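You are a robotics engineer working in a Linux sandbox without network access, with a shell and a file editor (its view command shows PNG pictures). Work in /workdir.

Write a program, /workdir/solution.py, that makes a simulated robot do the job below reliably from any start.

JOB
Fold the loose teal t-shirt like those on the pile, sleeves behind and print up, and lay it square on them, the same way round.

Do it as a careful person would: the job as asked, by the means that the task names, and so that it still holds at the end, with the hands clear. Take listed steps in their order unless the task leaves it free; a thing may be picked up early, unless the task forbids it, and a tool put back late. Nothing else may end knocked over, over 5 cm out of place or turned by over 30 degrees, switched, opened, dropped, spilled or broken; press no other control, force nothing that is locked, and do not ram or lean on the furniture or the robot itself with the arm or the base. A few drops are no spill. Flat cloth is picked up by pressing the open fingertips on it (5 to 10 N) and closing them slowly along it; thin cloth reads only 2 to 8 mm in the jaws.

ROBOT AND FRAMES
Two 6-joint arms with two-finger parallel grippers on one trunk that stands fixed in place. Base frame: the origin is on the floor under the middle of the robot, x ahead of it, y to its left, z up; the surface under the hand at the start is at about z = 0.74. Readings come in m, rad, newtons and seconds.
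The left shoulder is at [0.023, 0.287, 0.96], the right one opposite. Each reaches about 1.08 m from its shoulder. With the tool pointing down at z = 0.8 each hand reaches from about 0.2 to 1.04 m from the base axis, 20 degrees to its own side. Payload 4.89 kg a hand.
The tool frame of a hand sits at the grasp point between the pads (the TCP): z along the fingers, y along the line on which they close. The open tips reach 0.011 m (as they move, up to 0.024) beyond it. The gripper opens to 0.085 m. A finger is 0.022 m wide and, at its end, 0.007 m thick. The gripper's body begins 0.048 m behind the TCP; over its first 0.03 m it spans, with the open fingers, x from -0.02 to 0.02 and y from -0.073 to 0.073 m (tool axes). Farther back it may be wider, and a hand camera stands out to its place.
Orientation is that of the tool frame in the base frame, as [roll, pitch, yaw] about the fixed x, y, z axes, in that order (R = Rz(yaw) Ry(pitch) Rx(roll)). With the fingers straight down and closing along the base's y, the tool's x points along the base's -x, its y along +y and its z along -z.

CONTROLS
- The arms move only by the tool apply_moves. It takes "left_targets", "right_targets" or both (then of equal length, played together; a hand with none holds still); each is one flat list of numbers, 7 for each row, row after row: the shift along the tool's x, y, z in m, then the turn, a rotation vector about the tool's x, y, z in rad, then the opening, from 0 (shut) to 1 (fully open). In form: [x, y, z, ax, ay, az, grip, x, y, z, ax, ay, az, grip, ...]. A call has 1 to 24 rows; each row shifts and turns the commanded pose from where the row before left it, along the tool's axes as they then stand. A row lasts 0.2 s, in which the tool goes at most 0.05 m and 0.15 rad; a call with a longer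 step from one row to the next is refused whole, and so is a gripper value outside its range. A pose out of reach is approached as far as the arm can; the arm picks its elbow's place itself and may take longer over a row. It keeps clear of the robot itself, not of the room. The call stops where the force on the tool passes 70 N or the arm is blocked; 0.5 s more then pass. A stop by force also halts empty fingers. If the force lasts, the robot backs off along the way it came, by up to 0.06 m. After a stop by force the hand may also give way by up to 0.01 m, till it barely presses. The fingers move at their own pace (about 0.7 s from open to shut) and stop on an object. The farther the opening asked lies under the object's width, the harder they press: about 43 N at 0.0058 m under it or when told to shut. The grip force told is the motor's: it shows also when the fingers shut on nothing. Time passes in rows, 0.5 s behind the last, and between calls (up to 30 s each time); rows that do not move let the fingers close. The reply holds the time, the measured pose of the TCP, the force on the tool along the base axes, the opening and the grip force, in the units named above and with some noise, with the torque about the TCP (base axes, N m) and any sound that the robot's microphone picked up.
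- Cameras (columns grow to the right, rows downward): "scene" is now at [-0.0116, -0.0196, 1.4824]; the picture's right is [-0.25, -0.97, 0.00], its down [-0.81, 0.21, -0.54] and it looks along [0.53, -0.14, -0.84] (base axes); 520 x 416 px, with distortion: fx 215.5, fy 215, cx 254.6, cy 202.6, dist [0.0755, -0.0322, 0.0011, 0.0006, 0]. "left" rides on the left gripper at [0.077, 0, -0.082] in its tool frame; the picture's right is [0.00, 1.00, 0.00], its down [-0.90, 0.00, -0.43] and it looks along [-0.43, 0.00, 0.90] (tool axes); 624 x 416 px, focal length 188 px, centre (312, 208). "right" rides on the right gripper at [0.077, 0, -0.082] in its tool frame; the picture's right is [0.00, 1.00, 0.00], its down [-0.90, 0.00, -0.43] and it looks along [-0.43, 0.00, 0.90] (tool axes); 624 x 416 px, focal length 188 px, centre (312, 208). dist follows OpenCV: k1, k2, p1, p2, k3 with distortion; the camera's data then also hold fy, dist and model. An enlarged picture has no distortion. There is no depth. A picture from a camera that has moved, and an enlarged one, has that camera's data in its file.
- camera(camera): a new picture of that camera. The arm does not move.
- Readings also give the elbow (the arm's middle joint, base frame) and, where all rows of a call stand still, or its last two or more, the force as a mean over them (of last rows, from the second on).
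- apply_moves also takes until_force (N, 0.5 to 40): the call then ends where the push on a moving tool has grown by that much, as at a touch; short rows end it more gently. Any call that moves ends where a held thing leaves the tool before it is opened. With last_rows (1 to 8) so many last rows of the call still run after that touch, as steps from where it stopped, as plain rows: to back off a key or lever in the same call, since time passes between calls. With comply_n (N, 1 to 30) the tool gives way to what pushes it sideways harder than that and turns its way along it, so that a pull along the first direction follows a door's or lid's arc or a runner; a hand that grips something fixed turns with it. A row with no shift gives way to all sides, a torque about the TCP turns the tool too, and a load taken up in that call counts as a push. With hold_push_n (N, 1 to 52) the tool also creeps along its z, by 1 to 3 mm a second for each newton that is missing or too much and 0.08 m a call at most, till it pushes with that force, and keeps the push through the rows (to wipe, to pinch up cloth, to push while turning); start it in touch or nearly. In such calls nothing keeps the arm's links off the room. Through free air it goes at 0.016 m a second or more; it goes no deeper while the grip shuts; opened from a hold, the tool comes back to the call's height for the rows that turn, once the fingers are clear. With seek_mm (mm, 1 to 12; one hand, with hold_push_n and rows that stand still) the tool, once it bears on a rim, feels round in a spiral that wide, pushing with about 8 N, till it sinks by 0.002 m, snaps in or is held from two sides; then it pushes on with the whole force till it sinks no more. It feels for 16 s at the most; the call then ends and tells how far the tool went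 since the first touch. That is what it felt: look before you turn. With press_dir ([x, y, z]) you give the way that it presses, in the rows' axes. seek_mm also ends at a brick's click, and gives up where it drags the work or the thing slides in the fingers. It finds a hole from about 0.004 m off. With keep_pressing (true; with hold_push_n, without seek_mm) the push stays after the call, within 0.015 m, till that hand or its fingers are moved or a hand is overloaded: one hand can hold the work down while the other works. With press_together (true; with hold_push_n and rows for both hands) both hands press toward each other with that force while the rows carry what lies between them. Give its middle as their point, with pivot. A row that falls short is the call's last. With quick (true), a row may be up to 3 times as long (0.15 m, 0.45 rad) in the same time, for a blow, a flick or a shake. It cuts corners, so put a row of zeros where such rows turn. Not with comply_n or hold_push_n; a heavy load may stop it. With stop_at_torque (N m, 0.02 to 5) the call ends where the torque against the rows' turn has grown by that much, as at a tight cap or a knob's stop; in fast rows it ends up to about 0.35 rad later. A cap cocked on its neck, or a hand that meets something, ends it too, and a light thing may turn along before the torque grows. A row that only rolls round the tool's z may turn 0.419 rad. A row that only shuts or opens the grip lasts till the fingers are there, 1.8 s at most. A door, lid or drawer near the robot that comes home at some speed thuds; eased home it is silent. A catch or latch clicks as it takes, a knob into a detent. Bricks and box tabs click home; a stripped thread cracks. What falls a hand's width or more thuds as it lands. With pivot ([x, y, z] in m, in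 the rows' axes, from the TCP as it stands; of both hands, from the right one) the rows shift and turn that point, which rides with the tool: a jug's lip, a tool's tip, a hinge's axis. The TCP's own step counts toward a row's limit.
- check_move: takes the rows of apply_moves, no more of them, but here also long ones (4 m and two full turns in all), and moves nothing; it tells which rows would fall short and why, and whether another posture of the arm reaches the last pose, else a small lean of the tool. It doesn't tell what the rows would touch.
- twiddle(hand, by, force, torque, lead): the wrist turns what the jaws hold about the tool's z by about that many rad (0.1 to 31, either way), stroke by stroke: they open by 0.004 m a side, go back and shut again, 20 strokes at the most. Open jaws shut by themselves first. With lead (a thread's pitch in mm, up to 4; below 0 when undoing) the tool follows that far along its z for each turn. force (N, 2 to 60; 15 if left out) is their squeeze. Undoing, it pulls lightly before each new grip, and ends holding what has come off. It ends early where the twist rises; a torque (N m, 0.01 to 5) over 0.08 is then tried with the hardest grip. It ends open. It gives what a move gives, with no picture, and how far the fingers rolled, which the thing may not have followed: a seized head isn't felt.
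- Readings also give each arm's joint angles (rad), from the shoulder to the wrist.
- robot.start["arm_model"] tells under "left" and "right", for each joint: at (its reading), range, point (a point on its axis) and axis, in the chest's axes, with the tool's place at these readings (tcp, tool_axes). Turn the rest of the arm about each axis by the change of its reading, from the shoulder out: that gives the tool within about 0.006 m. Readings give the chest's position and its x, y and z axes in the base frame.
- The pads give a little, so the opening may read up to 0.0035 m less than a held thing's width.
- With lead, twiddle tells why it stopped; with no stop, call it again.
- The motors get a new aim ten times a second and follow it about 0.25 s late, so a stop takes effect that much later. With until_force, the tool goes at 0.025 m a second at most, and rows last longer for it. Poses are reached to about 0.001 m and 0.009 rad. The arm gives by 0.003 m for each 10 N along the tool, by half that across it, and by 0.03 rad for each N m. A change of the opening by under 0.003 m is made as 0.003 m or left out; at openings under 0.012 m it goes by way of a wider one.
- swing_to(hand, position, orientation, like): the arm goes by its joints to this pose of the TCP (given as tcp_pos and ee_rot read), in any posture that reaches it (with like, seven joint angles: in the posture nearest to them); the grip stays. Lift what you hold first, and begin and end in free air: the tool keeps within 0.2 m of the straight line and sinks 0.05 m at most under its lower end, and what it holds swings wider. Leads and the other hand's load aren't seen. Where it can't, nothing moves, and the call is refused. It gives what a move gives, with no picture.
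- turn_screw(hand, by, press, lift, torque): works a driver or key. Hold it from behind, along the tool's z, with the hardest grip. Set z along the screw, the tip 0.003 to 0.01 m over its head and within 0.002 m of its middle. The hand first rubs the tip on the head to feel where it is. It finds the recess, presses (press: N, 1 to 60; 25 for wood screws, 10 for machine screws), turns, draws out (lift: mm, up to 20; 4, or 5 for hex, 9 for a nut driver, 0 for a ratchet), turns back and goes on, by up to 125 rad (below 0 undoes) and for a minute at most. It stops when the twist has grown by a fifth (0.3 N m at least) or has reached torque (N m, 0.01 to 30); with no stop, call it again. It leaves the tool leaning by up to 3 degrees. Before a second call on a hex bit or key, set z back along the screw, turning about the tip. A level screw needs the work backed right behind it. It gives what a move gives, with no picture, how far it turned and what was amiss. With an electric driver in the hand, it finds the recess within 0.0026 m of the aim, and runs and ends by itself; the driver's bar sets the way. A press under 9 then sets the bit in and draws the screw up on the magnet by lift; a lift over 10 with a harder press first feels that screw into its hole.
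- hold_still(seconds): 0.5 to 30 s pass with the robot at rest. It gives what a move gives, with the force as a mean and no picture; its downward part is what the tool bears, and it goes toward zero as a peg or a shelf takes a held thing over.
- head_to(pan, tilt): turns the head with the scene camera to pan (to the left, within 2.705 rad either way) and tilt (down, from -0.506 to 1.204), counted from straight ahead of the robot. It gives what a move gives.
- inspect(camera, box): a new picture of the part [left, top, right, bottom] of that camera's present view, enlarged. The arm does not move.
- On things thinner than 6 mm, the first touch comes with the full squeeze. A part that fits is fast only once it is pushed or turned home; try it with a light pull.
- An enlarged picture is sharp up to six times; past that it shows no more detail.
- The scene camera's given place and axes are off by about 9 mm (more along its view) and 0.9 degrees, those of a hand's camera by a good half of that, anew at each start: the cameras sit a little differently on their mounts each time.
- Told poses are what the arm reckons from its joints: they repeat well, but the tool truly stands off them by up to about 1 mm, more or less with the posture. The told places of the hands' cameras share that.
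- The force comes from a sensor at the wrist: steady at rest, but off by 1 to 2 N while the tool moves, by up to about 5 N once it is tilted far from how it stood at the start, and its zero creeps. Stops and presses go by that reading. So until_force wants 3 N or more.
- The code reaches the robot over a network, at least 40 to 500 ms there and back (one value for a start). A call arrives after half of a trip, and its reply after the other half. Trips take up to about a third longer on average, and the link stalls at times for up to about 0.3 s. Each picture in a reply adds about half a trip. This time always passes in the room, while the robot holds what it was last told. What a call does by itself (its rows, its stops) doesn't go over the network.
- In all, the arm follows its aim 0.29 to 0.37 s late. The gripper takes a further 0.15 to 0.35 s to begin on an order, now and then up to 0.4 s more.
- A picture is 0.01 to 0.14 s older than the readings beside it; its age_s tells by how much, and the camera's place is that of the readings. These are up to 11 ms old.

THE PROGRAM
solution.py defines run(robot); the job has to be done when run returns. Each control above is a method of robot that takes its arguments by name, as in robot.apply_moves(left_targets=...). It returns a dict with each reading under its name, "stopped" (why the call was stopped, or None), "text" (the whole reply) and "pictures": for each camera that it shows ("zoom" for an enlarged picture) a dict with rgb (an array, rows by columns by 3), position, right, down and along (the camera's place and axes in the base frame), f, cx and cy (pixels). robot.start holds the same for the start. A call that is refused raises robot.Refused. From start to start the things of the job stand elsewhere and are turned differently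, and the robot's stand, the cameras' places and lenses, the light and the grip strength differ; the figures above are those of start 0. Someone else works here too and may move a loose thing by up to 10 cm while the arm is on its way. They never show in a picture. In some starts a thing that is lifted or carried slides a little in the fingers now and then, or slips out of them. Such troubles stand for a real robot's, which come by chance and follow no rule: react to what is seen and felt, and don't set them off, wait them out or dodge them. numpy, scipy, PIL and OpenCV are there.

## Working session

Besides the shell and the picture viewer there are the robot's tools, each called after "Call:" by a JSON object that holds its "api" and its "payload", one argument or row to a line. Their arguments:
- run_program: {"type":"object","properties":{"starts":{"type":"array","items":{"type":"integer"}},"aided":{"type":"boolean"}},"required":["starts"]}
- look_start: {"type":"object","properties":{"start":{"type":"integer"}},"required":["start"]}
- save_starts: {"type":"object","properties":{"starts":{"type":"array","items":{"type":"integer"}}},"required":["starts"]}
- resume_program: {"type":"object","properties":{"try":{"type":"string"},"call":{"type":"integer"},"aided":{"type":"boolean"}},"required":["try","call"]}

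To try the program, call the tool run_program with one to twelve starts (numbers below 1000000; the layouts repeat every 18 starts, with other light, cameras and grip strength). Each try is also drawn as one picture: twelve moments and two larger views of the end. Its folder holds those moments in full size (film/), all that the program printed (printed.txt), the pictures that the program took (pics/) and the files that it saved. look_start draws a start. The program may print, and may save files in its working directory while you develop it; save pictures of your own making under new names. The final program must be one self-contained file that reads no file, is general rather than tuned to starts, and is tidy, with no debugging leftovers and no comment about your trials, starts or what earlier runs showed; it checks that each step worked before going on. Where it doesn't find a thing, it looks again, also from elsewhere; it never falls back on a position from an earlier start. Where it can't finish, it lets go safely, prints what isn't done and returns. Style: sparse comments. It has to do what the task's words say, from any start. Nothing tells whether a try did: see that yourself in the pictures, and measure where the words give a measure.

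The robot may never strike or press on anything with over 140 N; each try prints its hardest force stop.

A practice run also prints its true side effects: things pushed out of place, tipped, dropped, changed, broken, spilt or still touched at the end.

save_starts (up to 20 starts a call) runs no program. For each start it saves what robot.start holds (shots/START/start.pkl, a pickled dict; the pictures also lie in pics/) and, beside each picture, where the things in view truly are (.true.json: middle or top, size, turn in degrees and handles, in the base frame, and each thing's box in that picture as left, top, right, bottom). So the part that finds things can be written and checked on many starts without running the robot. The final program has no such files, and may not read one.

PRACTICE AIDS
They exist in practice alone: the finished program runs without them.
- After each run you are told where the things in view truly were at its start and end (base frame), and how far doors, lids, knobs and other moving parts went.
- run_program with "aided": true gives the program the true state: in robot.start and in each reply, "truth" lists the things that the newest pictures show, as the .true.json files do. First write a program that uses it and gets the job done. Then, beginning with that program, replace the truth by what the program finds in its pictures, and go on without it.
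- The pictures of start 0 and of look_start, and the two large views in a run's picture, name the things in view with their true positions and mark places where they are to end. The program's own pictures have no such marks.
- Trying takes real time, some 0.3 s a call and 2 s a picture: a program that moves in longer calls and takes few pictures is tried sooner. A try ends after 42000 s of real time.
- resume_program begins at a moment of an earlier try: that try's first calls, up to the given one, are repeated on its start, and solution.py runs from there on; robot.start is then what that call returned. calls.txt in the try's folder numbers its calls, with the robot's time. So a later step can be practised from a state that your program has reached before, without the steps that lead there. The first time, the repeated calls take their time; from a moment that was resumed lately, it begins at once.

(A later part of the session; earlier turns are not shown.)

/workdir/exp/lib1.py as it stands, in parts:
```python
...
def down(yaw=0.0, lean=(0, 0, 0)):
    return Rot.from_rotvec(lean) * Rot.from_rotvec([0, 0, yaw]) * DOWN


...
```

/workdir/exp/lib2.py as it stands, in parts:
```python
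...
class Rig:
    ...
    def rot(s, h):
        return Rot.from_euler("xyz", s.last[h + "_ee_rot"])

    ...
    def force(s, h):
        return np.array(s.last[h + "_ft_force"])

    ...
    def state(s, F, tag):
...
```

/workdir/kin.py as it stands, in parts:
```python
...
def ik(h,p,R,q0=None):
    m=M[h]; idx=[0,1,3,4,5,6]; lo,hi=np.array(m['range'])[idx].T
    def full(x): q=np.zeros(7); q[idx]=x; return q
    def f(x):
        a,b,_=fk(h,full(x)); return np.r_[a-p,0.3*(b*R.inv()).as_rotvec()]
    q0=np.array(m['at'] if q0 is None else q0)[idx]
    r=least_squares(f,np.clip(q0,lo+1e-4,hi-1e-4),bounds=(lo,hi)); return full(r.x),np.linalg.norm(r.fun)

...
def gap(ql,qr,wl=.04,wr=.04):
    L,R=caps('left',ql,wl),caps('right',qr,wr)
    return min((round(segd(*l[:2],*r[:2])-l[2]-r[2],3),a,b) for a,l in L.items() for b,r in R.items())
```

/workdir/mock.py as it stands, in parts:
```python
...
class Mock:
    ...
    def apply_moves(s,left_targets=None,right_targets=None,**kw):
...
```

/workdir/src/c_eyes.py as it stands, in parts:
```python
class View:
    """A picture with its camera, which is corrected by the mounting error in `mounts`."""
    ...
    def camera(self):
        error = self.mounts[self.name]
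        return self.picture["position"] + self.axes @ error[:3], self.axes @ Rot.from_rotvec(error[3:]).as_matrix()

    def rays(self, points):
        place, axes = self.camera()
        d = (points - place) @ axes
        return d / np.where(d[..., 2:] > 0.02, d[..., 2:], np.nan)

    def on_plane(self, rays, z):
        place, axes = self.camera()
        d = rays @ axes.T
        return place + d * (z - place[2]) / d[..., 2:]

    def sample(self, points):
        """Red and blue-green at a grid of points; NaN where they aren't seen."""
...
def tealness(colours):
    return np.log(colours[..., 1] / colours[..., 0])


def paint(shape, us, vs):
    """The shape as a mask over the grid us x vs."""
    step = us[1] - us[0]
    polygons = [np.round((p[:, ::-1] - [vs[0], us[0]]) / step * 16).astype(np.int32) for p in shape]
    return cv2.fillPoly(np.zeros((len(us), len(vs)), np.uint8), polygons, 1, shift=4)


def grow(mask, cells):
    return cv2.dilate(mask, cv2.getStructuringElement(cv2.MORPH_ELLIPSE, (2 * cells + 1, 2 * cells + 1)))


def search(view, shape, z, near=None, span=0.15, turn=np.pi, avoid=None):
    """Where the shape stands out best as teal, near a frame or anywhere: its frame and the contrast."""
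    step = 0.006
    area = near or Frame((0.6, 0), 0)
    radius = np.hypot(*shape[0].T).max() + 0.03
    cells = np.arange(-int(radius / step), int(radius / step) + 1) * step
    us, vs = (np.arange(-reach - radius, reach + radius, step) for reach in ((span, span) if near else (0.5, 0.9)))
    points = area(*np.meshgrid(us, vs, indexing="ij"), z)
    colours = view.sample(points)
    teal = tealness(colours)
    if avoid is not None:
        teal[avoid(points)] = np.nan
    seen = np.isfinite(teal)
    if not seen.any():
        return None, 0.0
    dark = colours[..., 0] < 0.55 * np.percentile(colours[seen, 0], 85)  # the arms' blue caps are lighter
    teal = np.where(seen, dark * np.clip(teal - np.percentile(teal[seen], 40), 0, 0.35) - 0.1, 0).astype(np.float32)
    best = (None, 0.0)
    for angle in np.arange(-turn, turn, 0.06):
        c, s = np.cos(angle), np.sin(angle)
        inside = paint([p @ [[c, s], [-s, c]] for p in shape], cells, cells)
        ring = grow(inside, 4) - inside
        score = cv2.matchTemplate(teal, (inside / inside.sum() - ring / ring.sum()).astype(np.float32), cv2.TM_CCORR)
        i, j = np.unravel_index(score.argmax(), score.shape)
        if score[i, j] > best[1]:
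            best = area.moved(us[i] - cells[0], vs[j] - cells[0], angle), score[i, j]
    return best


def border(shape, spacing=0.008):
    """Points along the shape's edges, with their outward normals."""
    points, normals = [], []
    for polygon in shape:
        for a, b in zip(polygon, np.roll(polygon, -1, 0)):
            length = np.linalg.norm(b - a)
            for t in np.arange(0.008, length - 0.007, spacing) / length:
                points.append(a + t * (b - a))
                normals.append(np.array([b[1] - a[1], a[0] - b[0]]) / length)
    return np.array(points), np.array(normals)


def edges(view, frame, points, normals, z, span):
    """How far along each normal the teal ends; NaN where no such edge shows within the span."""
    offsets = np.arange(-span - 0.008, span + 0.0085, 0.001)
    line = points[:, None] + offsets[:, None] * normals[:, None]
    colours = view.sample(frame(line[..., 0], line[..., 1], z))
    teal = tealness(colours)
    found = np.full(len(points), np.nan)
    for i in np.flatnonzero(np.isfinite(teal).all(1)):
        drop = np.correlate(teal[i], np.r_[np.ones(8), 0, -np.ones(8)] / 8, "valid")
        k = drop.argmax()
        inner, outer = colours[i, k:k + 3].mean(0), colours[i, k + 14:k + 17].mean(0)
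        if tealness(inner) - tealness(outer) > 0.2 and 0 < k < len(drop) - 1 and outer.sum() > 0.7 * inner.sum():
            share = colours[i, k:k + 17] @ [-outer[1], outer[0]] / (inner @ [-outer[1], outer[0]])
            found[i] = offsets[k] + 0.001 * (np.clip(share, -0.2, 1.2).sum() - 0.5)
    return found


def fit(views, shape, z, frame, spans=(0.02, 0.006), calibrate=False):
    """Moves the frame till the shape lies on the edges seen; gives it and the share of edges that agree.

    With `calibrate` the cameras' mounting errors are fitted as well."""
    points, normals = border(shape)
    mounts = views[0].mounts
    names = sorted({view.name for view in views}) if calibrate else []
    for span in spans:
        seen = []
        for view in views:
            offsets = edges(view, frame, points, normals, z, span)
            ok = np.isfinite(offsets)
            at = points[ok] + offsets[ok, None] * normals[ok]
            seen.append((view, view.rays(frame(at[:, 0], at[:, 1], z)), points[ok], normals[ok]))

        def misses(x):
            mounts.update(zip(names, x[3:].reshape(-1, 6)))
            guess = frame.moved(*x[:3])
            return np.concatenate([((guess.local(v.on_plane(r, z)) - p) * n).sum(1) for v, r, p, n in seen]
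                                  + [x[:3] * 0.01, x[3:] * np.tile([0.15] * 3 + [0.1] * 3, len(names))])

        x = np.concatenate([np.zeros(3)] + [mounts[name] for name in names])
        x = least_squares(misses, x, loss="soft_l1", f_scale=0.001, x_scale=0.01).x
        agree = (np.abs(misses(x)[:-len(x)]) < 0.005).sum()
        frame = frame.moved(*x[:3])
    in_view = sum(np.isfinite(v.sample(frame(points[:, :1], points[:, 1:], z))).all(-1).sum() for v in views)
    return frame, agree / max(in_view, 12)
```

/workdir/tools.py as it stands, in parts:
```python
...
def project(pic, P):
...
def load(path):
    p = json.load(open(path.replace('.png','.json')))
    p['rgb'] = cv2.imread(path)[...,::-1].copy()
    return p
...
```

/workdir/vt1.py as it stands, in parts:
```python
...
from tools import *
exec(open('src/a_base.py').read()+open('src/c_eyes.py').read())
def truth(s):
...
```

```bash
cd /workdir; cp src/a_base.py exp/a_base_old.py; cp src/c_eyes.py exp/c_eyes_old.py; sed -i "s#src/a_base.py#exp/a_base_old.py#; s#src/c_eyes.py#exp/c_eyes_old.py#" vt1.py
cat > src/a_base.py <<'EOF'
"""Folds the loose t-shirt and lays it on the pile.

The shirt lies print down. Both sides are folded over its back, then the hem up to the collar. One hand turns the
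packet round on the table; both take it by its fold, let it hang and lay it print up on the pile.
"""
from collections import namedtuple

import cv2
import numpy as np
from scipy.optimize import least_squares
from scipy.spatial.transform import Rotation as Rot

SIDE = {"left": 1, "right": -1}
Z = np.array([0.0, 0.0, 1.0])
DOWN = Rot.from_matrix([[-1, 0, 0], [0, 1, 0], [0, 0, -1]])
OPEN = 0.085
GIVE = 0.0003  # m per N along the tool

CREASE = 0.099  # the side folds lie this far from the middle
SPREAD = 0.076  # and each hand this far, when both hold an end
BITE = 0.04  # of the packet's fold, gathered into the jaws
HALF_LENGTH = 0.122  # of a folded shirt

# Patterns in m: u runs toward the collar, v to the left; outlines go counter-clockwise, holes clockwise.
NECK = [(0.23, 0.085), (0.247, 0.058), (0.235, 0.03), (0.231, 0)]
FLAT_HALF = [(-0.25, 0.1815), (0.046, 0.1815), (0.028, 0.22), (0.13, 0.283), (0.202, 0.162)] + NECK
FOLDED_HALF = [(-0.25, CREASE), (0.224, CREASE)] + NECK


def pattern(right, left):
    return [np.array([(u, -v) for u, v in right] + left[-2::-1])]


SHIRT, HALF_FOLDED, STRIP = pattern(FLAT_HALF, FLAT_HALF), pattern(FLAT_HALF, FOLDED_HALF), pattern(FOLDED_HALF, FOLDED_HALF)
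PACKET = [np.array([(-1, -1), (1, -1), (1, 1), (-1, 1)]) * (HALF_LENGTH, CREASE)]
PILE = [np.array([(-0.108, -0.093), (-0.02, -0.103), (0.085, -0.102), (0.104, -0.08), (0.11, 0.08), (0.083, 0.097),
                  (-0.02, 0.097), (-0.104, 0.088), (-0.115, -0.02)]),
        np.array([(-0.099, -0.064), (-0.099, 0.075), (-0.028, 0.075), (-0.028, -0.064)])]


class GiveUp(Exception):
    pass


def wrap(angle):
    return (angle + np.pi) % (2 * np.pi) - np.pi


def unit(vector):
    return vector / np.linalg.norm(vector)


class Frame:
    """A place and heading; called with (u, v, height) it gives the point in the base frame."""

    def __init__(self, origin, angle):
        self.origin = np.array(origin, float)
        self.angle = wrap(angle)
        self.U = np.array([np.cos(angle), np.sin(angle), 0.0])
        self.V = np.cross(Z, self.U)

    def __call__(self, u, v, height=0.0):
        return self.origin + np.multiply.outer(u, self.U) + np.multiply.outer(v, self.V) + height * Z

    def local(self, points):
        return (np.asarray(points) - self.origin) @ np.stack([self.U, self.V], 1)

    def moved(self, u, v, turn=0.0, up=0.0):
        return Frame(self(u, v, up), self.angle + turn)

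    def at_level(self, z):
        return self.moved(0, 0, up=z - self.origin[2])

    def toward(self, other, share):
        return Frame(self.origin + share * (other.origin - self.origin), self.angle + share * wrap(other.angle - self.angle))

    def distance(self, other):
        """About how far a point of a shirt moves from one frame to the other."""
        return np.hypot(*self.local(other.origin)) + 0.12 * abs(wrap(other.angle - self.angle))

    def tool(self, yaw=0.0, lean_u=0.0, lean_v=0.0):
        """Fingers down and closing along v at yaw 0; they lean toward +u and +v by the angles given."""
        return (Rot.from_rotvec(-self.V * lean_u) * Rot.from_rotvec(self.U * lean_v)
                * Rot.from_rotvec(Z * (self.angle + yaw)) * DOWN)
EOF
cat > src/b_arms.py <<'EOF'


class Pose(namedtuple("Pose", "tip rot width")):
    """A hand, placed by the point midway between its fingers' ends."""

    def tcp(self):
        return self.tip - self.rot.apply([0, 0, np.sqrt(0.0568 ** 2 - (self.width / 2 - 0.0054) ** 2) - 0.032])

    def toward(self, other, share):
        turn = Rot.from_rotvec(share * (self.rot.inv() * other.rot).as_rotvec())
        return Pose(self.tip + share * (other.tip - self.tip), self.rot * turn, self.width + share * (other.width - self.width))

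    def rows_to(self, other, stride):
        return max(np.linalg.norm(other.tcp() - self.tcp()) / stride, (self.rot.inv() * other.rot).magnitude() / 0.145)


def shifted(poses, by):
    return {hand: pose._replace(tip=pose.tip + by) for hand, pose in poses.items()}


def opened(poses, width):
    return {hand: pose._replace(width=width) for hand, pose in poses.items()}


def shoulder(hand):
    return np.array([0.06, 0.42 * SIDE[hand], 0.96])


def links(hand, pose):
    """How much reach the arm has to spare, and its links as capsules (end, end, radius)."""
    side, base, tcp = SIDE[hand], shoulder(hand), pose.tcp()
    x, y, z = pose.rot.as_matrix().T
    wrist3 = tcp - 0.242 * z
    dx, dy, _ = wrist3 - base
    pan = np.arctan2(dy, dx) + side * np.arcsin(0.127 / max(np.hypot(dx, dy), 0.127))
    ahead = np.array([np.cos(pan), np.sin(pan), 0])
    out = side * np.cross(Z, ahead)
    across = unit(side * np.cross(z, out))
    wrist2 = wrist3 - 0.1 * across
    wrist1 = wrist2 + 0.127 * out
    span = np.linalg.norm(wrist1 - base)
    rise = (np.arctan2(wrist1[2] - base[2], (wrist1 - base) @ ahead)
            + np.arccos(np.clip((0.425 ** 2 + span ** 2 - 0.392 ** 2) / (0.85 * span), -1, 1)))
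    elbow = base + 0.425 * (ahead * np.cos(rise) + Z * np.sin(rise))
    roll = wrap(np.arctan2(-y @ across, -x @ across) - 0.6) + 0.6
    knuckle = y * (0.02 + 0.4 * pose.width)
    spare = min(0.817 - span, span - 0.125, np.hypot(dx, dy) - 0.16, 0.1 * (3.0 - rise), 0.1 * (3.05 - roll))
    return spare, [(base - 0.138 * out, elbow - 0.138 * out, 0.055), (elbow, wrist1, 0.04), (wrist1, wrist2, 0.04),
                   (wrist2, wrist3, 0.043), (wrist3 - 0.02 * z, tcp - 0.09 * z, 0.04),
                   (tcp + 0.077 * x - 0.095 * z, tcp + 0.04 * x - 0.11 * z, 0.025),
                   (tcp - 0.06 * z - knuckle, tcp - 0.06 * z + knuckle, 0.018)]


def clearance(left, right):
    (a0, a1, a_radius), (b0, b1, b_radius) = ([np.array(part) for part in zip(*arm)] for arm in (left, right))
    points = a0[:, None, None] + np.linspace(0, 1, 10)[:, None, None] * (a1 - a0)[:, None, None] - b0
    axes = b1 - b0
    along = np.clip((points * axes).sum(-1) / (axes * axes).sum(-1), 0, 1)
    return (np.linalg.norm(points - along[..., None] * axes, axis=-1).min(1) - a_radius[:, None] - b_radius).min()


def in_reach(hand, pose):
    """The pose, with the fingers leaning away from the shoulder if the arm is too short for it otherwise."""
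    axis = unit(np.cross(pose.tip - shoulder(hand), Z))
    leaning = [pose._replace(rot=Rot.from_rotvec(axis * angle) * pose.rot) for angle in np.arange(0, 0.9, 0.04)]
    return next((p for p in leaning if links(hand, p)[0] > 0.008), pose)


def abreast(frame, u, height, width=0.0, leans=((0, 0), (0, 0)), spread=SPREAD):
    """Both hands side by side, closing along u, with their cameras outward."""
    return {hand: Pose(frame(u, side * spread, height), frame.tool(-side * np.pi / 2, *lean), width)
            for (hand, side), lean in zip(SIDE.items(), leans)}


def best_leans(frame, u, height, wanted=0.0):
    """The leans nearest to the wanted one that keep both hands in reach and the arms apart, and by how much they fail."""
    options = {hand: [] for hand in SIDE}
    for lean_u in np.radians(np.arange(-40, 71, 10)):
        for inward in np.radians(np.arange(0, 36, 7)):
            leans = (lean_u, -inward), (lean_u, inward)
            for (hand, pose), lean in zip(abreast(frame, u, height, 0.02, leans).items(), leans):
                spare, capsules = links(hand, pose)
                short = max(0, 0.012 - spare)
                options[hand].append((abs(lean_u - wanted) + 1.5 * inward + 200 * short, short, lean, capsules))
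    pairs = []
    for left in sorted(options["left"])[:20]:
        for right in sorted(options["right"])[:20]:
            tight = max(0, 0.03 - clearance(left[3], right[3]))
            pairs.append((left[0] + right[0] + 200 * tight, (left[2], right[2]), left[1] + right[1] + tight))
    _, leans, short = min(pairs)
    return np.array(leans), short


class Arms:
    def __init__(self, robot):
        self.robot, self.state = robot, robot.start
        self.aim = {hand: self.measured(hand, min(OPEN, self.width(hand))) for hand in SIDE}

    def width(self, hand):
        return self.state[hand + "_gripper_width"]

    def push(self, hand):
        return self.state[hand + "_ft_force"][2]

    def measured(self, hand, width):
        at_origin = Pose(np.zeros(3), Rot.from_euler("xyz", self.state[hand + "_ee_rot"]), width)
        return at_origin._replace(tip=self.state[hand + "_tcp_pos"] - at_origin.tcp())

    def rows(self, steps, stride):
        """The steps cut into rows that are short enough, each with the number of its step."""
        rows, now = [], self.aim
        for number, step in steps:
            count = 1 + int(max(now[hand].rows_to(pose, stride) for hand, pose in step.items()))
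            rows += [(number, {**now, **{hand: now[hand].toward(pose, (k + 1) / count) for hand, pose in step.items()}})
                     for k in range(count)]
            now = rows[-1][1]
        return rows

    def send(self, hands, rows, options):
        targets = {}
        for hand in hands:
            numbers = []
            for _, row in rows:
                back, pose = self.aim[hand].rot.inv(), row[hand]
                numbers += [*back.apply(pose.tcp() - self.aim[hand].tcp()), *(back * pose.rot).as_rotvec(),
                            np.clip(pose.width / OPEN, 0, 1)]
                self.aim = {**self.aim, hand: pose}
            targets[hand + "_targets"] = [float(x) for x in numbers]
        self.state = self.robot.apply_moves(**targets, **options)

    def move(self, *steps, stride=0.046, **options):
        """Goes through the steps, each a dict of poses by hand; gives the step in which cloth slipped out, if any."""
        hands = {hand for step in steps for hand in step}
        rows, detours = self.rows(enumerate(steps), stride), 0
        while rows:
            sent, rows = rows[:24], rows[24:]
            self.send(hands, sent, options)
            stopped = self.state["stopped"]

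            def miss(row):
                return max(self.measured(hand, row[hand].width).rows_to(row[hand], 0.03) for hand in hands)

            if not stopped and not options and miss(self.aim) < 0.45:
                continue
            last = int(np.argmin([miss(row) for _, row in sent])) if stopped or not options else -1
            self.aim = {**self.aim, **{hand: self.measured(hand, sent[last][1][hand].width) for hand in hands}}
            if stopped and "left the tool" in stopped:
                return sent[last][0]
            if stopped and "as was asked" in stopped:
                return None
            detours += not options
            if stopped or detours > 4:
                raise GiveUp(f"an arm can't go on ({stopped or 'out of reach'})")
            rows = self.rows((sent[last + 2:] if not options else []) + rows, stride)
        return None

    def touch(self, hand, pose, depth):
        """Lowers the hand from the pose till it meets something; gives that height."""
        self.move({hand: pose})
        self.move(shifted({hand: pose}, -depth * Z), stride=0.003, until_force=3)
        found, level = self.state["stopped"], self.aim[hand].tip[2] + 2 * GIVE
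        self.move({hand: pose})
        return level if found else None

    def press(self, steps, force):
        """Goes down through the steps; gives how much deeper each hand has to go to press with at least this force."""
        free = {hand: self.push(hand) for hand in steps[-1]}
        self.move(*steps)
        felt = {hand: self.push(hand) - free[hand] for hand in free}
        return {hand: GIVE * np.clip(np.clip(f, force, 2.3 * force) - f, -6, 6) for hand, f in felt.items()}
EOF
python3 - <<'EOF'
s=open('src/c_eyes.py').read()
a=s.index('def search('); b=s.index('def border(')
s=s[:a]+'''def teal_map(views, points):
    """How much more teal than the table each point of a grid is; NaN where no view shows it."""
    total, count = 0, 0
    for view in views:
        colours = view.sample(points)
        teal = tealness(colours)
        seen = np.isfinite(teal)
        if seen.any():
            dark = colours[..., 0] < 0.55 * np.percentile(colours[seen, 0], 85)  # the arms' blue caps are lighter
            teal = dark * np.clip(teal - np.percentile(teal[seen], 25), 0, 0.35)
        total, count = total + np.nan_to_num(teal), count + seen
    return total / np.where(count, count, np.nan)


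def search(views, shape, area, spans=(0.15, 0.15), turn=np.pi, avoid=None):
    """Where around a frame the shape stands out best as teal; None if nowhere."""
    step = 0.006
    radius = np.hypot(*shape[0].T).max() + 0.03
    cells = np.arange(-int(radius / step), int(radius / step) + 1) * step
    us, vs = (np.arange(-span - radius, span + radius, step) for span in spans)
    points = area(*np.meshgrid(us, vs, indexing="ij"))
    teal = np.nan_to_num(teal_map(views, points) - 0.1).astype(np.float32)
    if avoid:
        teal[(np.abs(avoid.local(points)) < 0.14).all(-1)] = -0.1
    best, contrast = None, 0.11
    for angle in np.arange(-turn, turn, 0.05):
        c, s = np.cos(angle), np.sin(angle)
        inside = paint([p @ [[c, s], [-s, c]] for p in shape], cells, cells)
        ring = grow(inside, 4) - inside
        score = cv2.matchTemplate(teal, (inside / inside.sum() - ring / ring.sum()).astype(np.float32), cv2.TM_CCORR)
        i, j = np.unravel_index(score.argmax(), score.shape)
        if score[i, j] > contrast:
            best, contrast = area.moved(us[i] - cells[0], vs[j] - cells[0], angle), score[i, j]
    return best


def silhouette(views, frame):
    """The points (u, v) of the patch of teal that lies around the frame's origin."""
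    grid = np.stack(np.meshgrid(*[np.arange(-0.33, 0.331, 0.002)] * 2, indexing="ij"), -1)
    teal = ~(teal_map(views, frame(grid[..., 0], grid[..., 1])) < 0.2)
    _, labels = cv2.connectedComponents(cv2.morphologyEx(teal.astype(np.uint8), cv2.MORPH_OPEN, np.ones((3, 3))))
    middle = labels[(np.abs(grid) < 0.06).all(-1)]
    return grid[labels == np.bincount(middle, middle > 0).argmax()]


'''+s[b:]
s=s.replace('def edges(view, frame, points, normals, z, span):','def edges(view, frame, points, normals, span):').replace('frame(line[..., 0], line[..., 1], z)','frame(line[..., 0], line[..., 1])')
a=s.index('def fit(')
s=s[:a]+'''def fit(views, outline, frame, spans=(0.02, 0.01), calibrate=False):
    """Moves the frame till the outline lies on the edges seen; gives it and the share of edges that agree.

    With `calibrate` the cameras' mounting errors are fitted as well."""
    points, normals = outline
    mounts = views[0].mounts
    names = sorted({view.name for view in views}) if calibrate else []
    for span in spans:
        seen = []
        for view in views:
            offsets = edges(view, frame, points, normals, span)
            ok = np.isfinite(offsets)
            seen.append((view, view.rays(frame(*(points[ok] + offsets[ok, None] * normals[ok]).T)), points[ok], normals[ok]))

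        def misses(x):
            mounts.update(zip(names, x[3:].reshape(-1, 6)))
            guess = frame.moved(*x[:3])
            return np.concatenate([((guess.local(v.on_plane(r, frame.origin[2])) - p) * n).sum(1) for v, r, p, n in seen]
                                  + [x[:3] * 0.01, x[3:] * np.tile([0.15] * 3 + [0.1] * 3, len(names))])

        x = np.concatenate([np.zeros(3)] + [mounts[name] for name in names])
        x = least_squares(misses, x, loss="soft_l1", f_scale=0.001, x_scale=0.01).x
        agree = (np.abs(misses(x)[:-len(x)]) < 0.8 * span).sum()
        frame = frame.moved(*x[:3])
    in_view = sum(np.isfinite(view.sample(frame(points[:, :1], points[:, 1:]))).all(-1).sum() for view in views)
    return frame, agree / max(in_view, 12)
'''
open('src/c_eyes.py','w').write(s)
EOF
python3 - <<'EOF'
import numpy as np, kin
exec(open('src/a_base.py').read()+open('src/b_arms.py').read())
F=Frame((.5,-.5,.8),-.1)
for h,yaw,lu in (('right',1.57,0),('right',1.57,.5),('right',-1.57,0),('left',-1.57,.7),('left',1.57,.7)):
    p=Pose(F(0,0,.05),F.tool(yaw,lu),0); q,e=kin.ik(h,p.tcp(),p.rot)
    sp,c=links(h,p); x,y,z=p.rot.as_matrix().T; ac=unit(c[3][1]-c[3][0])
    print(h,q.round(2),round(e,3),round(sp,3),round(np.arctan2(-y@ac,-x@ac),2))
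EOF
```

```text
right [-0.48  0.09  0.    2.23  2.32  1.57 -1.95] 0.0 0.111 1.94
right [-0.64  0.03  0.    2.61  3.08  1.32 -2.06] 0.0 0.094 2.04
right [-0.48  0.09  0.    2.23  2.32  1.57  1.19] 0.0 0.153 -1.2
left [ 1.13  1.5   0.    0.03  1.98  2.14 -0.68] 0.021 -0.026 -0.65
left [1.13 1.5  0.   0.03 1.98 2.14 2.46] 0.021 -0.026 2.49
```

```bash
cd /workdir; python3 - <<'EOF'
s=open('src/c_eyes.py').read()
s=s.replace('''    teal = ~(teal_map(views, frame(grid[..., 0], grid[..., 1])) < 0.2)
''','''    teal = teal_map(views, frame(grid[..., 0], grid[..., 1])) > 0.2
''').replace('''    middle = labels[(np.abs(grid) < 0.06).all(-1)]
    return grid[labels == np.bincount(middle, middle > 0).argmax()]
''','''    return grid[np.isin(labels, labels[(np.abs(grid) < 0.06).all(-1)]) & (labels > 0)]
''')
a=s.index('def border('); b=s.index('def edges(')
s=s[:a]+'''def border(shape, whole=True):
    """Points along the shape's edges, with their outward normals; unless whole, none at the collar's end."""
    points, normals = [], []
    for polygon in shape:
        for a, b in zip(polygon, np.roll(polygon, -1, 0)):
            du, dv = unit(b - a)
            if whole or dv < 0.7:
                for along in np.arange(0.008, np.linalg.norm(b - a) - 0.007, 0.008):
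                    points.append(a + along * np.array([du, dv]))
                    normals.append((dv, -du))
    return np.array(points), np.array(normals)


'''+s[b:]
open('src/c_eyes.py','w').write(s)
s=open('src/b_arms.py').read()
s=s.replace('''    def move(self, *steps, stride=0.046, **options):
        """Goes through the steps, each a dict of poses by hand; gives the step in which cloth slipped out, if any."""
''','''    def move(self, *steps, stride=0.046, watched=0, **options):
        """Goes through the steps, each a dict of poses by hand.

        If cloth slips out in one of the first `watched` steps, it ends there and gives that step's number."""
''').replace('''            if stopped and "left the tool" in stopped:
                return sent[last][0]
''','''            slipped = stopped and "left the tool" in stopped
            if slipped and sent[last][0] < watched:
                return sent[last][0]
''').replace("if stopped or detours > 4:","if stopped and not slipped or detours > 4:")
s=s.replace('''def shifted(poses, by):
    return {hand: pose._replace(tip=pose.tip + by) for hand, pose in poses.items()}
''','''def shifted(poses, by):
    """The poses moved by one vector, or by one for each hand."""
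    return {hand: pose._replace(tip=pose.tip + (by[hand] if isinstance(by, dict) else by)) for hand, pose in poses.items()}
''')
s=s.replace('''gives how much deeper each hand has to go to press with at least this force."""''','''gives the shift that each hand needs to press with this force or a little more."""''').replace("return {hand: GIVE * np.clip(","return {hand: -Z * GIVE * np.clip(")
open('src/b_arms.py','w').write(s)
EOF
cat > src/d_job.py <<'EOF'


Sighting = namedtuple("Sighting", "frame outline height cloth")
Grab = namedtuple("Grab", "start end rot opening sweep")
TUNE = dict(lean=0.26, release=0.022, bite=0.04, twist=10)


class Job:
    def __init__(self, robot):
        self.robot, self.arms = robot, Arms(robot)
        self.mounts = {name: np.zeros(6) for name in ("scene", *SIDE)}
        self.table = Frame((0.6, 0, 0.74), 0)  # later the place where the shirt lay flat
        self.pile = None

    def look(self, *cameras):
        return [View(self.robot.camera(camera=name)["pictures"][name], name, self.mounts) for name in cameras]

    def look_down(self, place, spread=0.11, height=0.27, yaw=-np.pi / 2):
        frame = Frame(place, self.table.angle).at_level(self.table.origin[2])
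        self.arms.move({hand: in_reach(hand, Pose(frame(0, side * spread, height), frame.tool(side * yaw), OPEN))
                        for hand, side in SIDE.items()})
        return self.look(*SIDE)

    def find(self, name, shape, level, avoid=None):
        """Roughly where on the table a thing is."""
        for y in (None, 0.0, -0.3, 0.3):
            if y is not None:
                self.robot.head_to(pan=2 * y, tilt=1.0)
                self.look_down((0.5, y, 0), spread=0.25, height=0.32)
            for cameras in (["scene"], SIDE):
                frame = search(self.look(*cameras), shape, Frame((0.6, 0, level), 0), (0.4, 0.85), avoid=avoid)
                if frame:
                    return frame
        raise GiveUp(f"{name} isn't to be seen")

    def locate(self, name, shapes, frame, height=0.003):
        """Looks from above for the loose shirt, which should have one of these shapes and lie near the frame."""
        for _ in range(4):
            views, fits = self.look_down(frame.origin), []
            for shape in shapes:
                rough, outline = search(views, shape, frame.moved(0, 0, up=height), turn=0.9), border(shape, whole=False)
                if rough:
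                    fits.append((*fit(views, outline, rough), outline))
            found, share, outline = max(fits, key=lambda f: f[1], default=(None, 0, None))
            if share < 0.5:
                found = self.find(name, shapes[-1], frame.origin[2] + height, self.pile)
                frame = Frame(found(0, 0, -height), frame.angle)
                continue
            before, frame = frame, found.moved(0, 0, up=-height)
            if np.linalg.norm(frame.origin - before.origin) < 0.05:
                return Sighting(frame, outline, height, silhouette(views, found))
        raise GiveUp(f"{name} doesn't lie as it should")

    def unmoved(self, seen):
        frame = seen.frame.moved(0, 0, up=seen.height)
        found, share = fit(self.look(*SIDE), seen.outline, frame, spans=(0.012,))
        return share > 0.4 and found.distance(frame) < 0.012

    def survey(self):
        """Finds the pile and the flat shirt, feels for the table and calibrates the hands' cameras on the shirt."""
        for _ in range(3):
            level = self.table.origin[2]
            self.table = self.find("the loose shirt", SHIRT, level)
            self.pile = self.find("the pile", PILE, level + 0.06)
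            if abs(self.table.angle) > 1:
                raise GiveUp("the shirt's collar doesn't point away from the robot")
            self.look_down(self.table(-0.13, 0), 0.15, 0.3, 0)
            level = self.arms.touch("left", Pose(self.table(-0.1, 0.27, 0.025), self.table.tool(), 0), 0.05) or level
            views = (self.look_down(self.table(-0.13, 0), 0.15, 0.3, 0)
                     + self.look_down(self.table.origin, 0.2, 0.18, np.pi / 2))
            self.look_down(self.table.origin, 0.15, 0.22, 0)
            views += self.look_down(self.table.origin)
            rough = search(views[-2:], SHIRT, self.table.at_level(level + 0.003), turn=0.3)
            if rough:
                frame, share = fit(views, border(SHIRT), rough, (0.025, 0.012, 0.005), calibrate=True)
                if share > 0.7:
                    self.table = frame.at_level(level)
                    return
            self.mounts.update({hand: np.zeros(6) for hand in SIDE})
        raise GiveUp("the shirt doesn't lie flat")

    def release(self, hands):
        poses = opened({hand: self.arms.aim[hand] for hand in hands}, 0.035)
        self.arms.move(*[poses] * 3, shifted(poses, 0.02 * Z), shifted(poses, 0.1 * Z))

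    def pinch(self, seen, closing, force, least):
        """Presses the open fingers on the cloth and closes them along the poses; False, hands clear, if they get too little."""
        self.arms.move(*[shifted(closing[0], height * Z) for height in (0.12, 0.05)])
        if self.unmoved(seen):
            deeper = self.arms.press([shifted(closing[0], height * Z) for height in (0.02, 0.008, 0.003, 0)], force)
            self.arms.move(*[shifted(poses, deeper) for poses in closing[1:] + closing[-1:]])
            if all(self.arms.width(hand) > least for hand in closing[0]):
                return True
        self.release(closing[0])
        return False

    def carry(self, steps, watched):
        """If cloth slips out in the first `watched` steps, the rest is laid back and let go, and it gives False."""
        start = {hand: self.arms.aim[hand] for hand in steps[0]}
        lost = self.arms.move(*steps, watched=watched)
        if lost is not None:
            self.arms.move(*steps[:lost][::-1], start)
            self.release(start)
        return lost is None

    def fold(self, seen, grabs, force, rows):
        """Pinches the cloth with the inner finger at each start, takes it over in an arc and strokes it flat."""
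        closing, arc, leaving = [{} for _ in range(9)], [{} for _ in range(rows)], [{} for _ in range(8)]
        for hand, (start, end, rot, opening, sweep) in grabs.items():
            way, radius = unit((end - start) * (1, 1, 0)), np.linalg.norm(end - start) / 2
            for step, width in zip(closing, np.linspace(opening, 0, 9)):
                step[hand] = Pose(start - way * width / 2, rot, width)
            last = Pose(end, in_reach(hand, Pose(end + sweep * way + 0.08 * Z, rot, 0)).rot, 0)
            for step, share in zip(arc, np.arange(1, rows + 1) / rows):
                tip = (start + way * radius * (1 - np.cos(np.pi * share))
                       + Z * (0.85 * radius * np.sin(np.pi * share) + (end - start)[2] * share + 0.001 * (1 - share)))
                step[hand] = Pose(tip, rot, 0).toward(last._replace(tip=tip), min(1, 1.3 * share))
            for step, share, up in zip(leaving, (0, 0, 0, 0.25, 0.5, 0.75, 1, 1), [0] * 7 + [0.09]):
                step[hand] = Pose(end + share * sweep * way + up * Z, last.rot, 0.025)
        done = self.pinch(seen, closing, force, 0.0015) and self.carry(arc, 0.7 * rows)
        if done:
            self.arms.move(*leaving)
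        return done

    def fold_side(self, seen, side, shapes):
        far, near = list(SIDE)[::side]
        for attempt in range(5):
            frame, (us, vs) = seen.frame, (seen.cloth * (1, side)).T
            if vs.max() < CREASE + 0.025:
                return seen
            if attempt == 4:
                break
            # hand: where along the shirt, its edge there, the line to mirror in, the opening, the height to end at, the stroke
            stations = {near: (-0.21, 0.1815, CREASE + 0.0025, 0.037, 0.01, 0.04),
                        far: (0.118, 0.2756, CREASE + 0.0145, 0.033, 0.013 - 0.002 * side, 0.05)}
            out = {hand: (u, min(edge, vs[abs(us - u) < 0.004].max(initial=0))) for hand, (u, edge, *_) in stations.items()}
            out = {hand: place for hand, place in out.items() if place[1] > CREASE + 0.035}
            grabs = {}
            for hand, (u, edge) in (out or {far if us[vs.argmax()] > -0.05 else near: (us[vs.argmax()], vs.max())}).items():
                line, opening, height, sweep = stations[hand][2:]
                v = max(edge - 0.03, line + 0.012)
                grabs[hand] = Grab(frame(u, side * v, 0.0003), frame(u, side * (2 * line - v), height), frame.tool(), opening, sweep)
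            apart = {far: Pose(frame(0.12, side * 0.17, 0.19), frame.tool(), 0.035),
                     near: Pose(frame(-0.19, -side * 0.1, 0.19), frame.tool(), 0.035)}
            self.arms.move(apart)
            self.fold(seen, grabs, 3, 12)
            self.arms.move(apart)
            seen = self.locate("the shirt", shapes, frame)
        raise GiveUp("a side of the shirt still sticks out")

    def fold_hem(self, seen):
        for _ in range(3):
            frame = seen.frame
            grabs = {hand: Grab(frame(-0.222, side * SPREAD, 0.001), frame(0.204, side * SPREAD, 0.012),
                                frame.tool(-side * np.pi / 2), 0.037, 0.045) for hand, side in SIDE.items()}
            if self.fold(seen, grabs, 5, 16):
                return self.locate("the folded shirt", [PACKET], frame.moved(HALF_LENGTH, 0), 0.012)
            seen = self.locate("the shirt", [STRIP], frame)
        raise GiveUp("the hem isn't folded up")

    def turn_round(self, seen):
        """Presses the open right hand on the packet and turns it till its fold points away from the robot."""
        goal = self.table.moved(-0.065, 0, np.pi)
        for _ in range(4):
            turn = wrap(goal.angle - seen.frame.angle + 1.5) - 1.5
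            if abs(turn) < 0.45 and np.linalg.norm(seen.frame.origin - goal.origin) < 0.06:
                return seen
            first = Pose(seen.frame(0, 0, 0.006), self.table.tool(-0.52 * turn), OPEN)
            last = Pose(goal(0, 0, 0.006), self.table.tool(0.52 * turn), OPEN)
            self.arms.move({"left": Pose(self.table(0, 0.32, 0.2), self.table.tool(-np.pi / 2), OPEN),
                            "right": in_reach("right", first._replace(tip=first.tip + 0.1 * Z))})
            frame = seen.frame
            if self.unmoved(seen):
                first = in_reach("right", first)
                self.arms.move(*[shifted({"right": first}, height * Z) for height in (0.035, 0.018, 0.008, 0.003, 0)])
                self.arms.move(*[{"right": first}] * 3, hold_push_n=TUNE["twist"])
                sunk = (self.arms.aim["right"].tip - first.tip) * Z
                self.arms.move(*[shifted({"right": first.toward(first.toward(last, 0.5)._replace(rot=self.table.tool()), share)}, sunk)
                                 for share in np.arange(1, 13) / 12],
                               *[shifted({"right": first.toward(last, 0.5)._replace(rot=self.table.tool()).toward(last, share)}, sunk)
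                                 for share in np.arange(1, 13) / 12], hold_push_n=TUNE["twist"])
                frame = goal.moved(0, 0, -0.08 * turn)
            self.arms.move(shifted({"right": self.arms.aim["right"]}, 0.08 * Z),
                           {"right": Pose(frame(0, 0, 0.2) - 0.1 * self.table.V, self.table.tool(), OPEN)})
            seen = self.locate("the folded shirt", [PACKET], frame, 0.012)
        raise GiveUp("the folded shirt doesn't turn round")

    def look_at_pile(self):
        self.arms.move({"right": in_reach("right", Pose(self.pile(0, 0.06, 0.25), self.pile.tool(np.pi / 2), OPEN))})
        return self.look("right")

    def survey_pile(self):
        """Measures the top shirt of the pile from above and feels for its height."""
        felt = False
        for _ in range(5):
            views = self.look_at_pile()
            rough = search(views, PILE, self.pile)
            frame, share = fit(views, border(PILE), rough) if rough else (None, 0)
            if share < 0.4:
                self.pile = self.find("the pile", PILE, self.pile.origin[2])
                continue
            before, self.pile = self.pile, frame
            if felt and before.distance(frame) < 0.03:
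                return
            if not felt:
                level = self.arms.touch("right", Pose(frame(0.03, 0, 0.04), frame.tool(np.pi / 2), 0), 0.08)
                self.pile, felt = frame.at_level(level + 0.001) if level else frame, True
        raise GiveUp("the pile isn't to be seen")

    def pick_up(self, seen):
        """Gathers the packet's fold into both hands and lifts it till it hangs; gives the hands' frame and leans."""
        for _ in range(4):
            bite = TUNE["bite"]
            edge = seen.frame.moved(-HALF_LENGTH, 0, np.pi)
            hang = 2 * HALF_LENGTH - bite + 0.005
            closing = []
            for width in np.linspace(bite + 0.012, 0, 9):
                tilt = np.arcsin(0.005 / max(width + 0.007, 0.018))  # the outer finger runs on the table, the inner on the cloth
                closing.append(abreast(edge, width / 2 * np.cos(tilt) - bite, (0.007 + width / 2) * np.sin(tilt) - 0.0005,
                                       width, [(-tilt, 0)] * 2))
            above = edge.moved(-bite - 0.85 * hang, 0).at_level(self.pile.origin[2] + hang + 0.03)
            leans, _ = best_leans(above, 0, 0)
            lift = [abreast(edge, -bite - 0.85 * hang * (1 - np.cos(share * np.pi / 2)),
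                            0.004 + hang * np.sin(share * np.pi / 2) + 0.015 * share, 0,
                            (1 - share) * np.array([-tilt, 0]) + share * leans) for share in np.arange(1, 11) / 10]
            lift += [abreast(edge, -bite - 0.85 * hang, hang + 0.05, 0, leans), abreast(above, 0, 0, 0, leans)]
            self.arms.move(shifted(closing[0], 0.22 * Z - 0.05 * edge.U))
            if self.pinch(seen, closing, 7, 0.0065) and self.carry(lift, len(lift)):
                return above, leans
            seen = self.locate("the folded shirt", [PACKET], seen.frame, 0.012)
        raise GiveUp("the folded shirt can't be picked up")

    def lay_down(self, above, leans):
        """Takes the hanging packet to the pile's far edge and lays it down toward the robot."""
        bite = TUNE["bite"]
        hang = 2 * HALF_LENGTH - bite + 0.005
        for _ in range(3):
            pile = self.pile
            for farthest in np.arange(HALF_LENGTH + 0.025, 0.05, -0.01):
                first, short = best_leans(pile, farthest, hang + 0.02, 0.3)
                if short < 0.004:
                    break
            over = pile.moved(farthest, 0, up=hang + 0.03)
            shares = 0.5 - 0.5 * np.cos(np.linspace(0, np.pi, 17)[1:])
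            middle, _ = best_leans(above.toward(over, 0.5), 0, 0)
            steps = [abreast(above.toward(over, share), 0, 0, 0, blend([leans, middle, first], share)) for share in shares]
            if not self.carry(steps + steps[-1:] * 2, len(steps) + 2):
                raise GiveUp("the shirt slipped out")
            break
        end = bite - HALF_LENGTH - 0.003
        last, _ = best_leans(pile, end - 0.05, 0.05, TUNE["lean"])
        middle, _ = best_leans(pile, 0.03, hang / 2 + 0.04, TUNE["lean"])
        steps = [abreast(pile, min(farthest, np.interp(share, (0, 1), (HALF_LENGTH + 0.025, end))),
                         np.interp(share, (0, 1), (hang + 0.01, 0.018)) + 0.025 * np.sin(np.pi * share), 0,
                         blend([first, middle, last], share)) for share in np.arange(15) / 14]
        self.arms.move(*steps)
        self.arms.move(*[abreast(pile, end - back, TUNE["release"], 0.03, last) for back in (0.007, 0.007, 0.007, 0.019, 0.031, 0.043, 0.055)],
                       abreast(pile, end - 0.05, 0.09, 0.03, last))
        self.arms.move(abreast(pile, -0.05, 0.15, 0.03, middle))
        self.arms.move({"left": in_reach("left", Pose(pile(-0.05, 0.34, 0.18), pile.tool(-np.pi / 2), OPEN))})

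    def check(self):
        self.look_at_pile()

    def do(self):
        self.survey()
        seen = self.locate("the shirt", [SHIRT], self.table)
        seen = self.fold_side(seen, 1, [SHIRT, HALF_FOLDED])
        seen = self.fold_side(seen, -1, [HALF_FOLDED, STRIP])
        seen = self.turn_round(self.fold_hem(seen))
        self.survey_pile()
        self.lay_down(*self.pick_up(seen))
        self.check()


def blend(keys, share):
    """Leans along a path, from those at evenly spaced points of it."""
    place = share * (len(keys) - 1)
    return sum(key * max(0, 1 - abs(place - k)) for k, key in enumerate(keys))


def run(robot):
    job = Job(robot)
    try:
        job.do()
    except (GiveUp, robot.Refused) as reason:
        print(f"Not done: {reason}.")
EOF
```

```text
(no output)
```

```bash
cd /workdir; python3 - <<'EOF'
s=open('src/d_job.py').read()
a=s.index('            first = Pose(seen.frame(0, 0, 0.006)'); b=s.index('            self.arms.move(shifted({"right": self.arms.aim')
s=s[:a]+'''            frame = seen.frame
            steps = [{"right": in_reach("right", Pose(frame.toward(goal, share)(0, 0, 0.006),
                                                      self.table.tool((share - 0.5) * 1.04 * turn), OPEN))}
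                     for share in np.linspace(0, 1, 25)]
            self.arms.move({"left": Pose(self.table(0, 0.32, 0.2), self.table.tool(-np.pi / 2), OPEN),
                            **shifted(steps[0], 0.1 * Z)})
            if self.unmoved(seen):
                self.arms.move(*[shifted(steps[0], height * Z) for height in (0.035, 0.018, 0.008, 0.003, 0)])
                self.arms.move(*steps[:1] * 3, hold_push_n=TUNE["twist"])
                sunk = (self.arms.aim["right"].tip - steps[0]["right"].tip) * Z
                self.arms.move(*[shifted(step, sunk) for step in steps[1:]], hold_push_n=TUNE["twist"])
                frame = goal.moved(0, 0, -0.06 * turn)
'''+s[b:]
open('src/d_job.py','w').write(s)
EOF
cat > build.sh <<'EOF'
#!/bin/sh
# build.sh [dev file]
cd /workdir; cat src/a_base.py src/b_arms.py src/c_eyes.py src/d_job.py $1 > solution.py
EOF
chmod +x build.sh; ./build.sh
cat > mock2.py <<'EOF'
"""kinematic stand-in with drawn pictures"""
import sys, pickle, json, time, numpy as np, cv2
from scipy.spatial.transform import Rotation as Rot
import kin, tools, solution as X
class Refused(Exception): pass
def truth(s):
    t=json.load(open(f'shots/{s%18}/pics/000_scene.true.json'))['things']
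    oc=np.array(t[0]['own_corners'])[:,:2]; T=np.array([(0,-.1825),(0,.1825),(.386,.2745),(.386,-.2745)])
    A,B=T-T.mean(0),oc-oc.mean(0); a=np.arctan2((A[:,0]*B[:,1]-A[:,1]*B[:,0]).sum(),(A*B).sum())
    return X.Frame([*(oc.mean(0)+.057*np.array([np.cos(a),np.sin(a)])),.74],a),X.Frame([*t[1]['centre'][:2],.8],np.radians(t[1]['yaw']+90))
class Mock:
    Refused=Refused
    def __init__(s,n,check=True,jit=None):
        s.start=pickle.load(open(f'/workdir/shots/{n%18}/start.pkl','rb')); s.id=n
        s.st=dict(s.start); s.q={h:np.array(s.start[h+'_joint angles']) for h in('left','right')}; s.check=check; s.n=0
        s.pose={h:(np.array(s.st[h+'_tcp_pos']),Rot.from_euler('xyz',s.st[h+'_ee_rot'])) for h in s.q}; s.w={h:.085 for h in s.q}
        s.F,s.P=truth(n); s.shape=X.SHIRT; s.h=.003; s.lag=.2; s.mingap=(1,); s.events={}
        if n>=18:
            r=np.random.default_rng(n); s.lag=r.uniform(-.1,.5)
            s.F=s.F.moved(*r.normal(0,[.01,.01,.03])); s.P=s.P.moved(*r.normal(0,[.01,.01,.03]))
    def where(s):
        f=sys._getframe(); out=[]
        while f:
            if f.f_code.co_filename.endswith('solution.py') and f.f_code.co_name not in('send','move','do','run'): out.append(f'{f.f_code.co_name}:{f.f_lineno}')
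            f=f.f_back
        return '<'.join(out)
    def tick(s):
        s.n+=1
        if s.n in s.events: s.events[s.n](s)
    def apply_moves(s,left_targets=None,right_targets=None,**kw):
        s.st=dict(s.st); s.tick(); stop=None
        if left_targets and right_targets: assert len(left_targets)==len(right_targets)
        T={h:np.array(t).reshape(-1,7) for h,t in(('left',left_targets),('right',right_targets)) if t}
        n=len(next(iter(T.values()))); assert n<=24
        said=set(); before=dict(s.pose)
        for k in range(n):
            for h,t in T.items():
                r=t[k]; p,R=s.pose[h]
                assert np.linalg.norm(r[:3])<=.05 and np.linalg.norm(r[3:6])<=.15 and 0<=r[6]<=1,(r,s.where())
                s.pose[h]=(p+R.apply(r[:3]),R*Rot.from_rotvec(r[3:6])); s.w[h]=r[6]*.085
                if 'until_force' in kw:
                    z=.8006 if np.abs(s.P.local(p)).max()<.11 else .7394
                    if s.pose[h][0][2]<z+.0245: s.pose[h][0][2]=z+.0245; stop='the force on the tool changed by as much as was asked'
            if s.check and (k%2==1 or k==n-1):
                for h in T:
                    s.q[h],e=kin.ik(h,*s.pose[h],s.q[h])
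                    if e>.002 and h not in said: said.add(h); print(s.id,'!! unreachable',s.where(),k,h,s.pose[h][0].round(3),round(e,3),s.q[h].round(2))
                gp=kin.gap(s.q['left'],s.q['right'],s.w['left'],s.w['right']); s.mingap=min(s.mingap,gp)
                if gp[0]<.018 and 'gap' not in said: said.add('gap'); print(s.id,'!! close',s.where(),k,gp)
            if stop: break
        if 'hold_push_n' in kw and n>5:
            (p0,R0),(p1,R1)=before['right'],s.pose['right']; turn=-np.array(right_targets).reshape(-1,7)[:,5].sum()
            s.F=X.Frame(s.F.origin+(p1-p0)*(1,1,0),s.F.angle+turn*(1-s.lag/np.pi))
        for h in T:
            p,R=s.pose[h]
            s.st[h+'_tcp_pos']=p.round(4).tolist(); s.st[h+'_ee_rot']=R.as_euler('xyz').round(3).tolist(); s.st[h+'_gripper_width']=max(.008,s.w[h]); s.st[h+'_joint angles']=s.q[h].round(3).tolist()
        s.st['time_s']=round(s.st['time_s']+.2*n+.7,1); s.st['pictures']={}; s.st['stopped']=stop
        return s.st
    def camera(s,camera):
        s.tick(); pic=dict(s.start['pictures'][camera])
        if camera!='scene':
            p,R=s.pose[camera]
            pic.update(position=p+R.apply([.077,0,-.082]),right=R.apply([0,1,0]),down=R.apply([-.9024,0,-.431]),along=R.apply([-.431,0,.9024]))
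        im=np.empty(pic['rgb'].shape,np.uint8); im[:]=(180,172,150)
        for shape,F,h in((s.shape,s.F,s.h),(X.PILE,s.P,0)):
            polys=[]
            for poly in shape:
                d=np.concatenate([np.linspace(a,b,20,endpoint=False) for a,b in zip(poly,np.roll(poly,-1,0))])
                px=tools.project(pic,F(d[:,0],d[:,1],h)); px=px[np.isfinite(px).all(1)]
                if len(px)>2: polys.append(np.round(np.clip(px-.5,-5000,5000)*16).astype(np.int32))
            if polys: cv2.fillPoly(im,polys,(62,100,112),cv2.LINE_8,4)
        pic['rgb']=im
        return dict(s.st,pictures={camera:pic})
    def inspect(s,camera,box): return dict(s.st,pictures={'zoom':s.camera(camera)['pictures'][camera]})
    def head_to(s,pan,tilt): s.tick(); return s.st
    def hold_still(s,seconds): s.tick(); return s.st
fold=X.Job.fold
def fake_fold(job,*a):
    ok=fold(job,*a); m=job.robot
    if ok:
        if m.shape is X.SHIRT: m.shape=X.HALF_FOLDED
        elif m.shape is X.HALF_FOLDED: m.shape=X.STRIP
        else: m.shape=X.PACKET; m.F=m.F.moved(.12,0); m.h=.012
    return ok
X.Job.fold=fake_fold
lay=X.Job.lay_down
def fake_lay(job,*a):
    lay(job,*a); m=job.robot; m.shape=X.PILE; m.F=m.P.moved(0,0); m.h=.012
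X.Job.lay_down=fake_lay
if __name__=='__main__':
    np.set_printoptions(suppress=True)
    for n in map(int,sys.argv[1:]):
        m=Mock(n); t0=time.time(); X.run(m)
        print(n,'time',m.st['time_s'],'calls',m.n,'gap',m.mingap,round(time.time()-t0),flush=True)
EOF
python3 mock2.py 13 0
```

```text
13 !! close lay_down:670 1 (np.float64(0.012), 'w2', 'w2')
13 time 131.5 calls 88 gap (np.float64(0.012), 'w2', 'w2') 18
0 !! unreachable lay_down:667 14 left [ 0.51  -0.465  0.843] 0.006 [ 1.01  1.46  0.    0.03  1.82  1.76 -0.72]
0 !! unreachable lay_down:668 1 left [ 0.503 -0.465  0.846] 0.004 [ 1.02  1.46  0.    0.03  1.81  1.77 -0.71]
0 time 130.3 calls 88 gap (np.float64(0.03), 'w2', 'w2') 27
```

```bash
cd /workdir; export OMP_NUM_THREADS=1 OPENBLAS_NUM_THREADS=1; (python3 mock2.py 1 2 3 4 5 6 7 8 > /tmp/a.txt 2>&1 &  python3 mock2.py 9 10 11 12 14 15 16 17 > /tmp/b.txt 2>&1; wait); cat /tmp/a.txt /tmp/b.txt; sed -n '655,675p' solution.py; wc -l solution.py
```

```text
1 time 132.8 calls 89 gap (np.float64(0.027), 'w2', 'w2') 24
2 time 130.9 calls 88 gap (np.float64(0.061), 'w2', 'w2') 21
3 !! close lay_down:670 1 (np.float64(0.014), 'w2', 'w2')
3 time 130.9 calls 88 gap (np.float64(0.01), 'w2', 'w2') 21
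4 time 132.4 calls 89 gap (np.float64(0.041), 'w2', 'w2') 21
5 !! close lay_down:670 3 (np.float64(0.01), 'w2', 'upper')
5 time 131.9 calls 88 gap (np.float64(0.0), 'w2', 'upper') 21
6 time 133.4 calls 89 gap (np.float64(0.061), 'w2', 'w2') 20
7 time 129.7 calls 88 gap (np.float64(0.033), 'w2', 'w2') 20
8 time 130.1 calls 88 gap (np.float64(0.051), 'w2', 'w2') 21
9 time 131.7 calls 88 gap (np.float64(0.052), 'w2', 'w2') 26
10 !! close lay_down:670 3 (np.float64(0.014), 'w2', 'w2')
10 time 131.9 calls 88 gap (np.float64(0.002), 'w2', 'w2') 22
11 time 129.7 calls 88 gap (np.float64(0.029), 'knuckle', 'upper') 19
12 time 129.9 calls 88 gap (np.float64(0.021), 'w2', 'w2') 20
14 time 133.2 calls 89 gap (np.float64(0.042), 'w2', 'w2') 19
15 time 129.3 calls 88 gap (np.float64(0.024), 'w2', 'w2') 18
16 time 130.5 calls 88 gap (np.float64(0.046), 'w2', 'w2') 18
17 time 130.7 calls 88 gap (np.float64(0.037), 'w2', 'w2') 18
            shares = 0.5 - 0.5 * np.cos(np.linspace(0, np.pi, 17)[1:])
            middle, _ = best_leans(above.toward(over, 0.5), 0, 0)
            steps = [abreast(above.toward(over, share), 0, 0, 0, blend([leans, middle, first], share)) for share in shares]
            if not self.carry(steps + steps[-1:] * 2, len(steps) + 2):
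                raise GiveUp("the shirt slipped out")
            break
        end = bite - HALF_LENGTH - 0.003
        last, _ = best_leans(pile, end - 0.05, 0.05, TUNE["lean"])
        middle, _ = best_leans(pile, 0.03, hang / 2 + 0.04, TUNE["lean"])
        steps = [abreast(pile, min(farthest, np.interp(share, (0, 1), (HALF_LENGTH + 0.025, end))),
                         np.interp(share, (0, 1), (hang + 0.01, 0.018)) + 0.025 * np.sin(np.pi * share), 0,
                         blend([first, middle, last], share)) for share in np.arange(15) / 14]
        self.arms.move(*steps)
        self.arms.move(*[abreast(pile, end - back, TUNE["release"], 0.03, last) for back in (0.007, 0.007, 0.007, 0.019, 0.031, 0.043, 0.055)],
                       abreast(pile, end - 0.05, 0.09, 0.03, last))
        self.arms.move(abreast(pile, -0.05, 0.15, 0.03, middle))
        self.arms.move({"left": in_reach("left", Pose(pile(-0.05, 0.34, 0.18), pile.tool(-np.pi / 2), OPEN))})

    def check(self):
        self.look_at_pile()

698 solution.py
```

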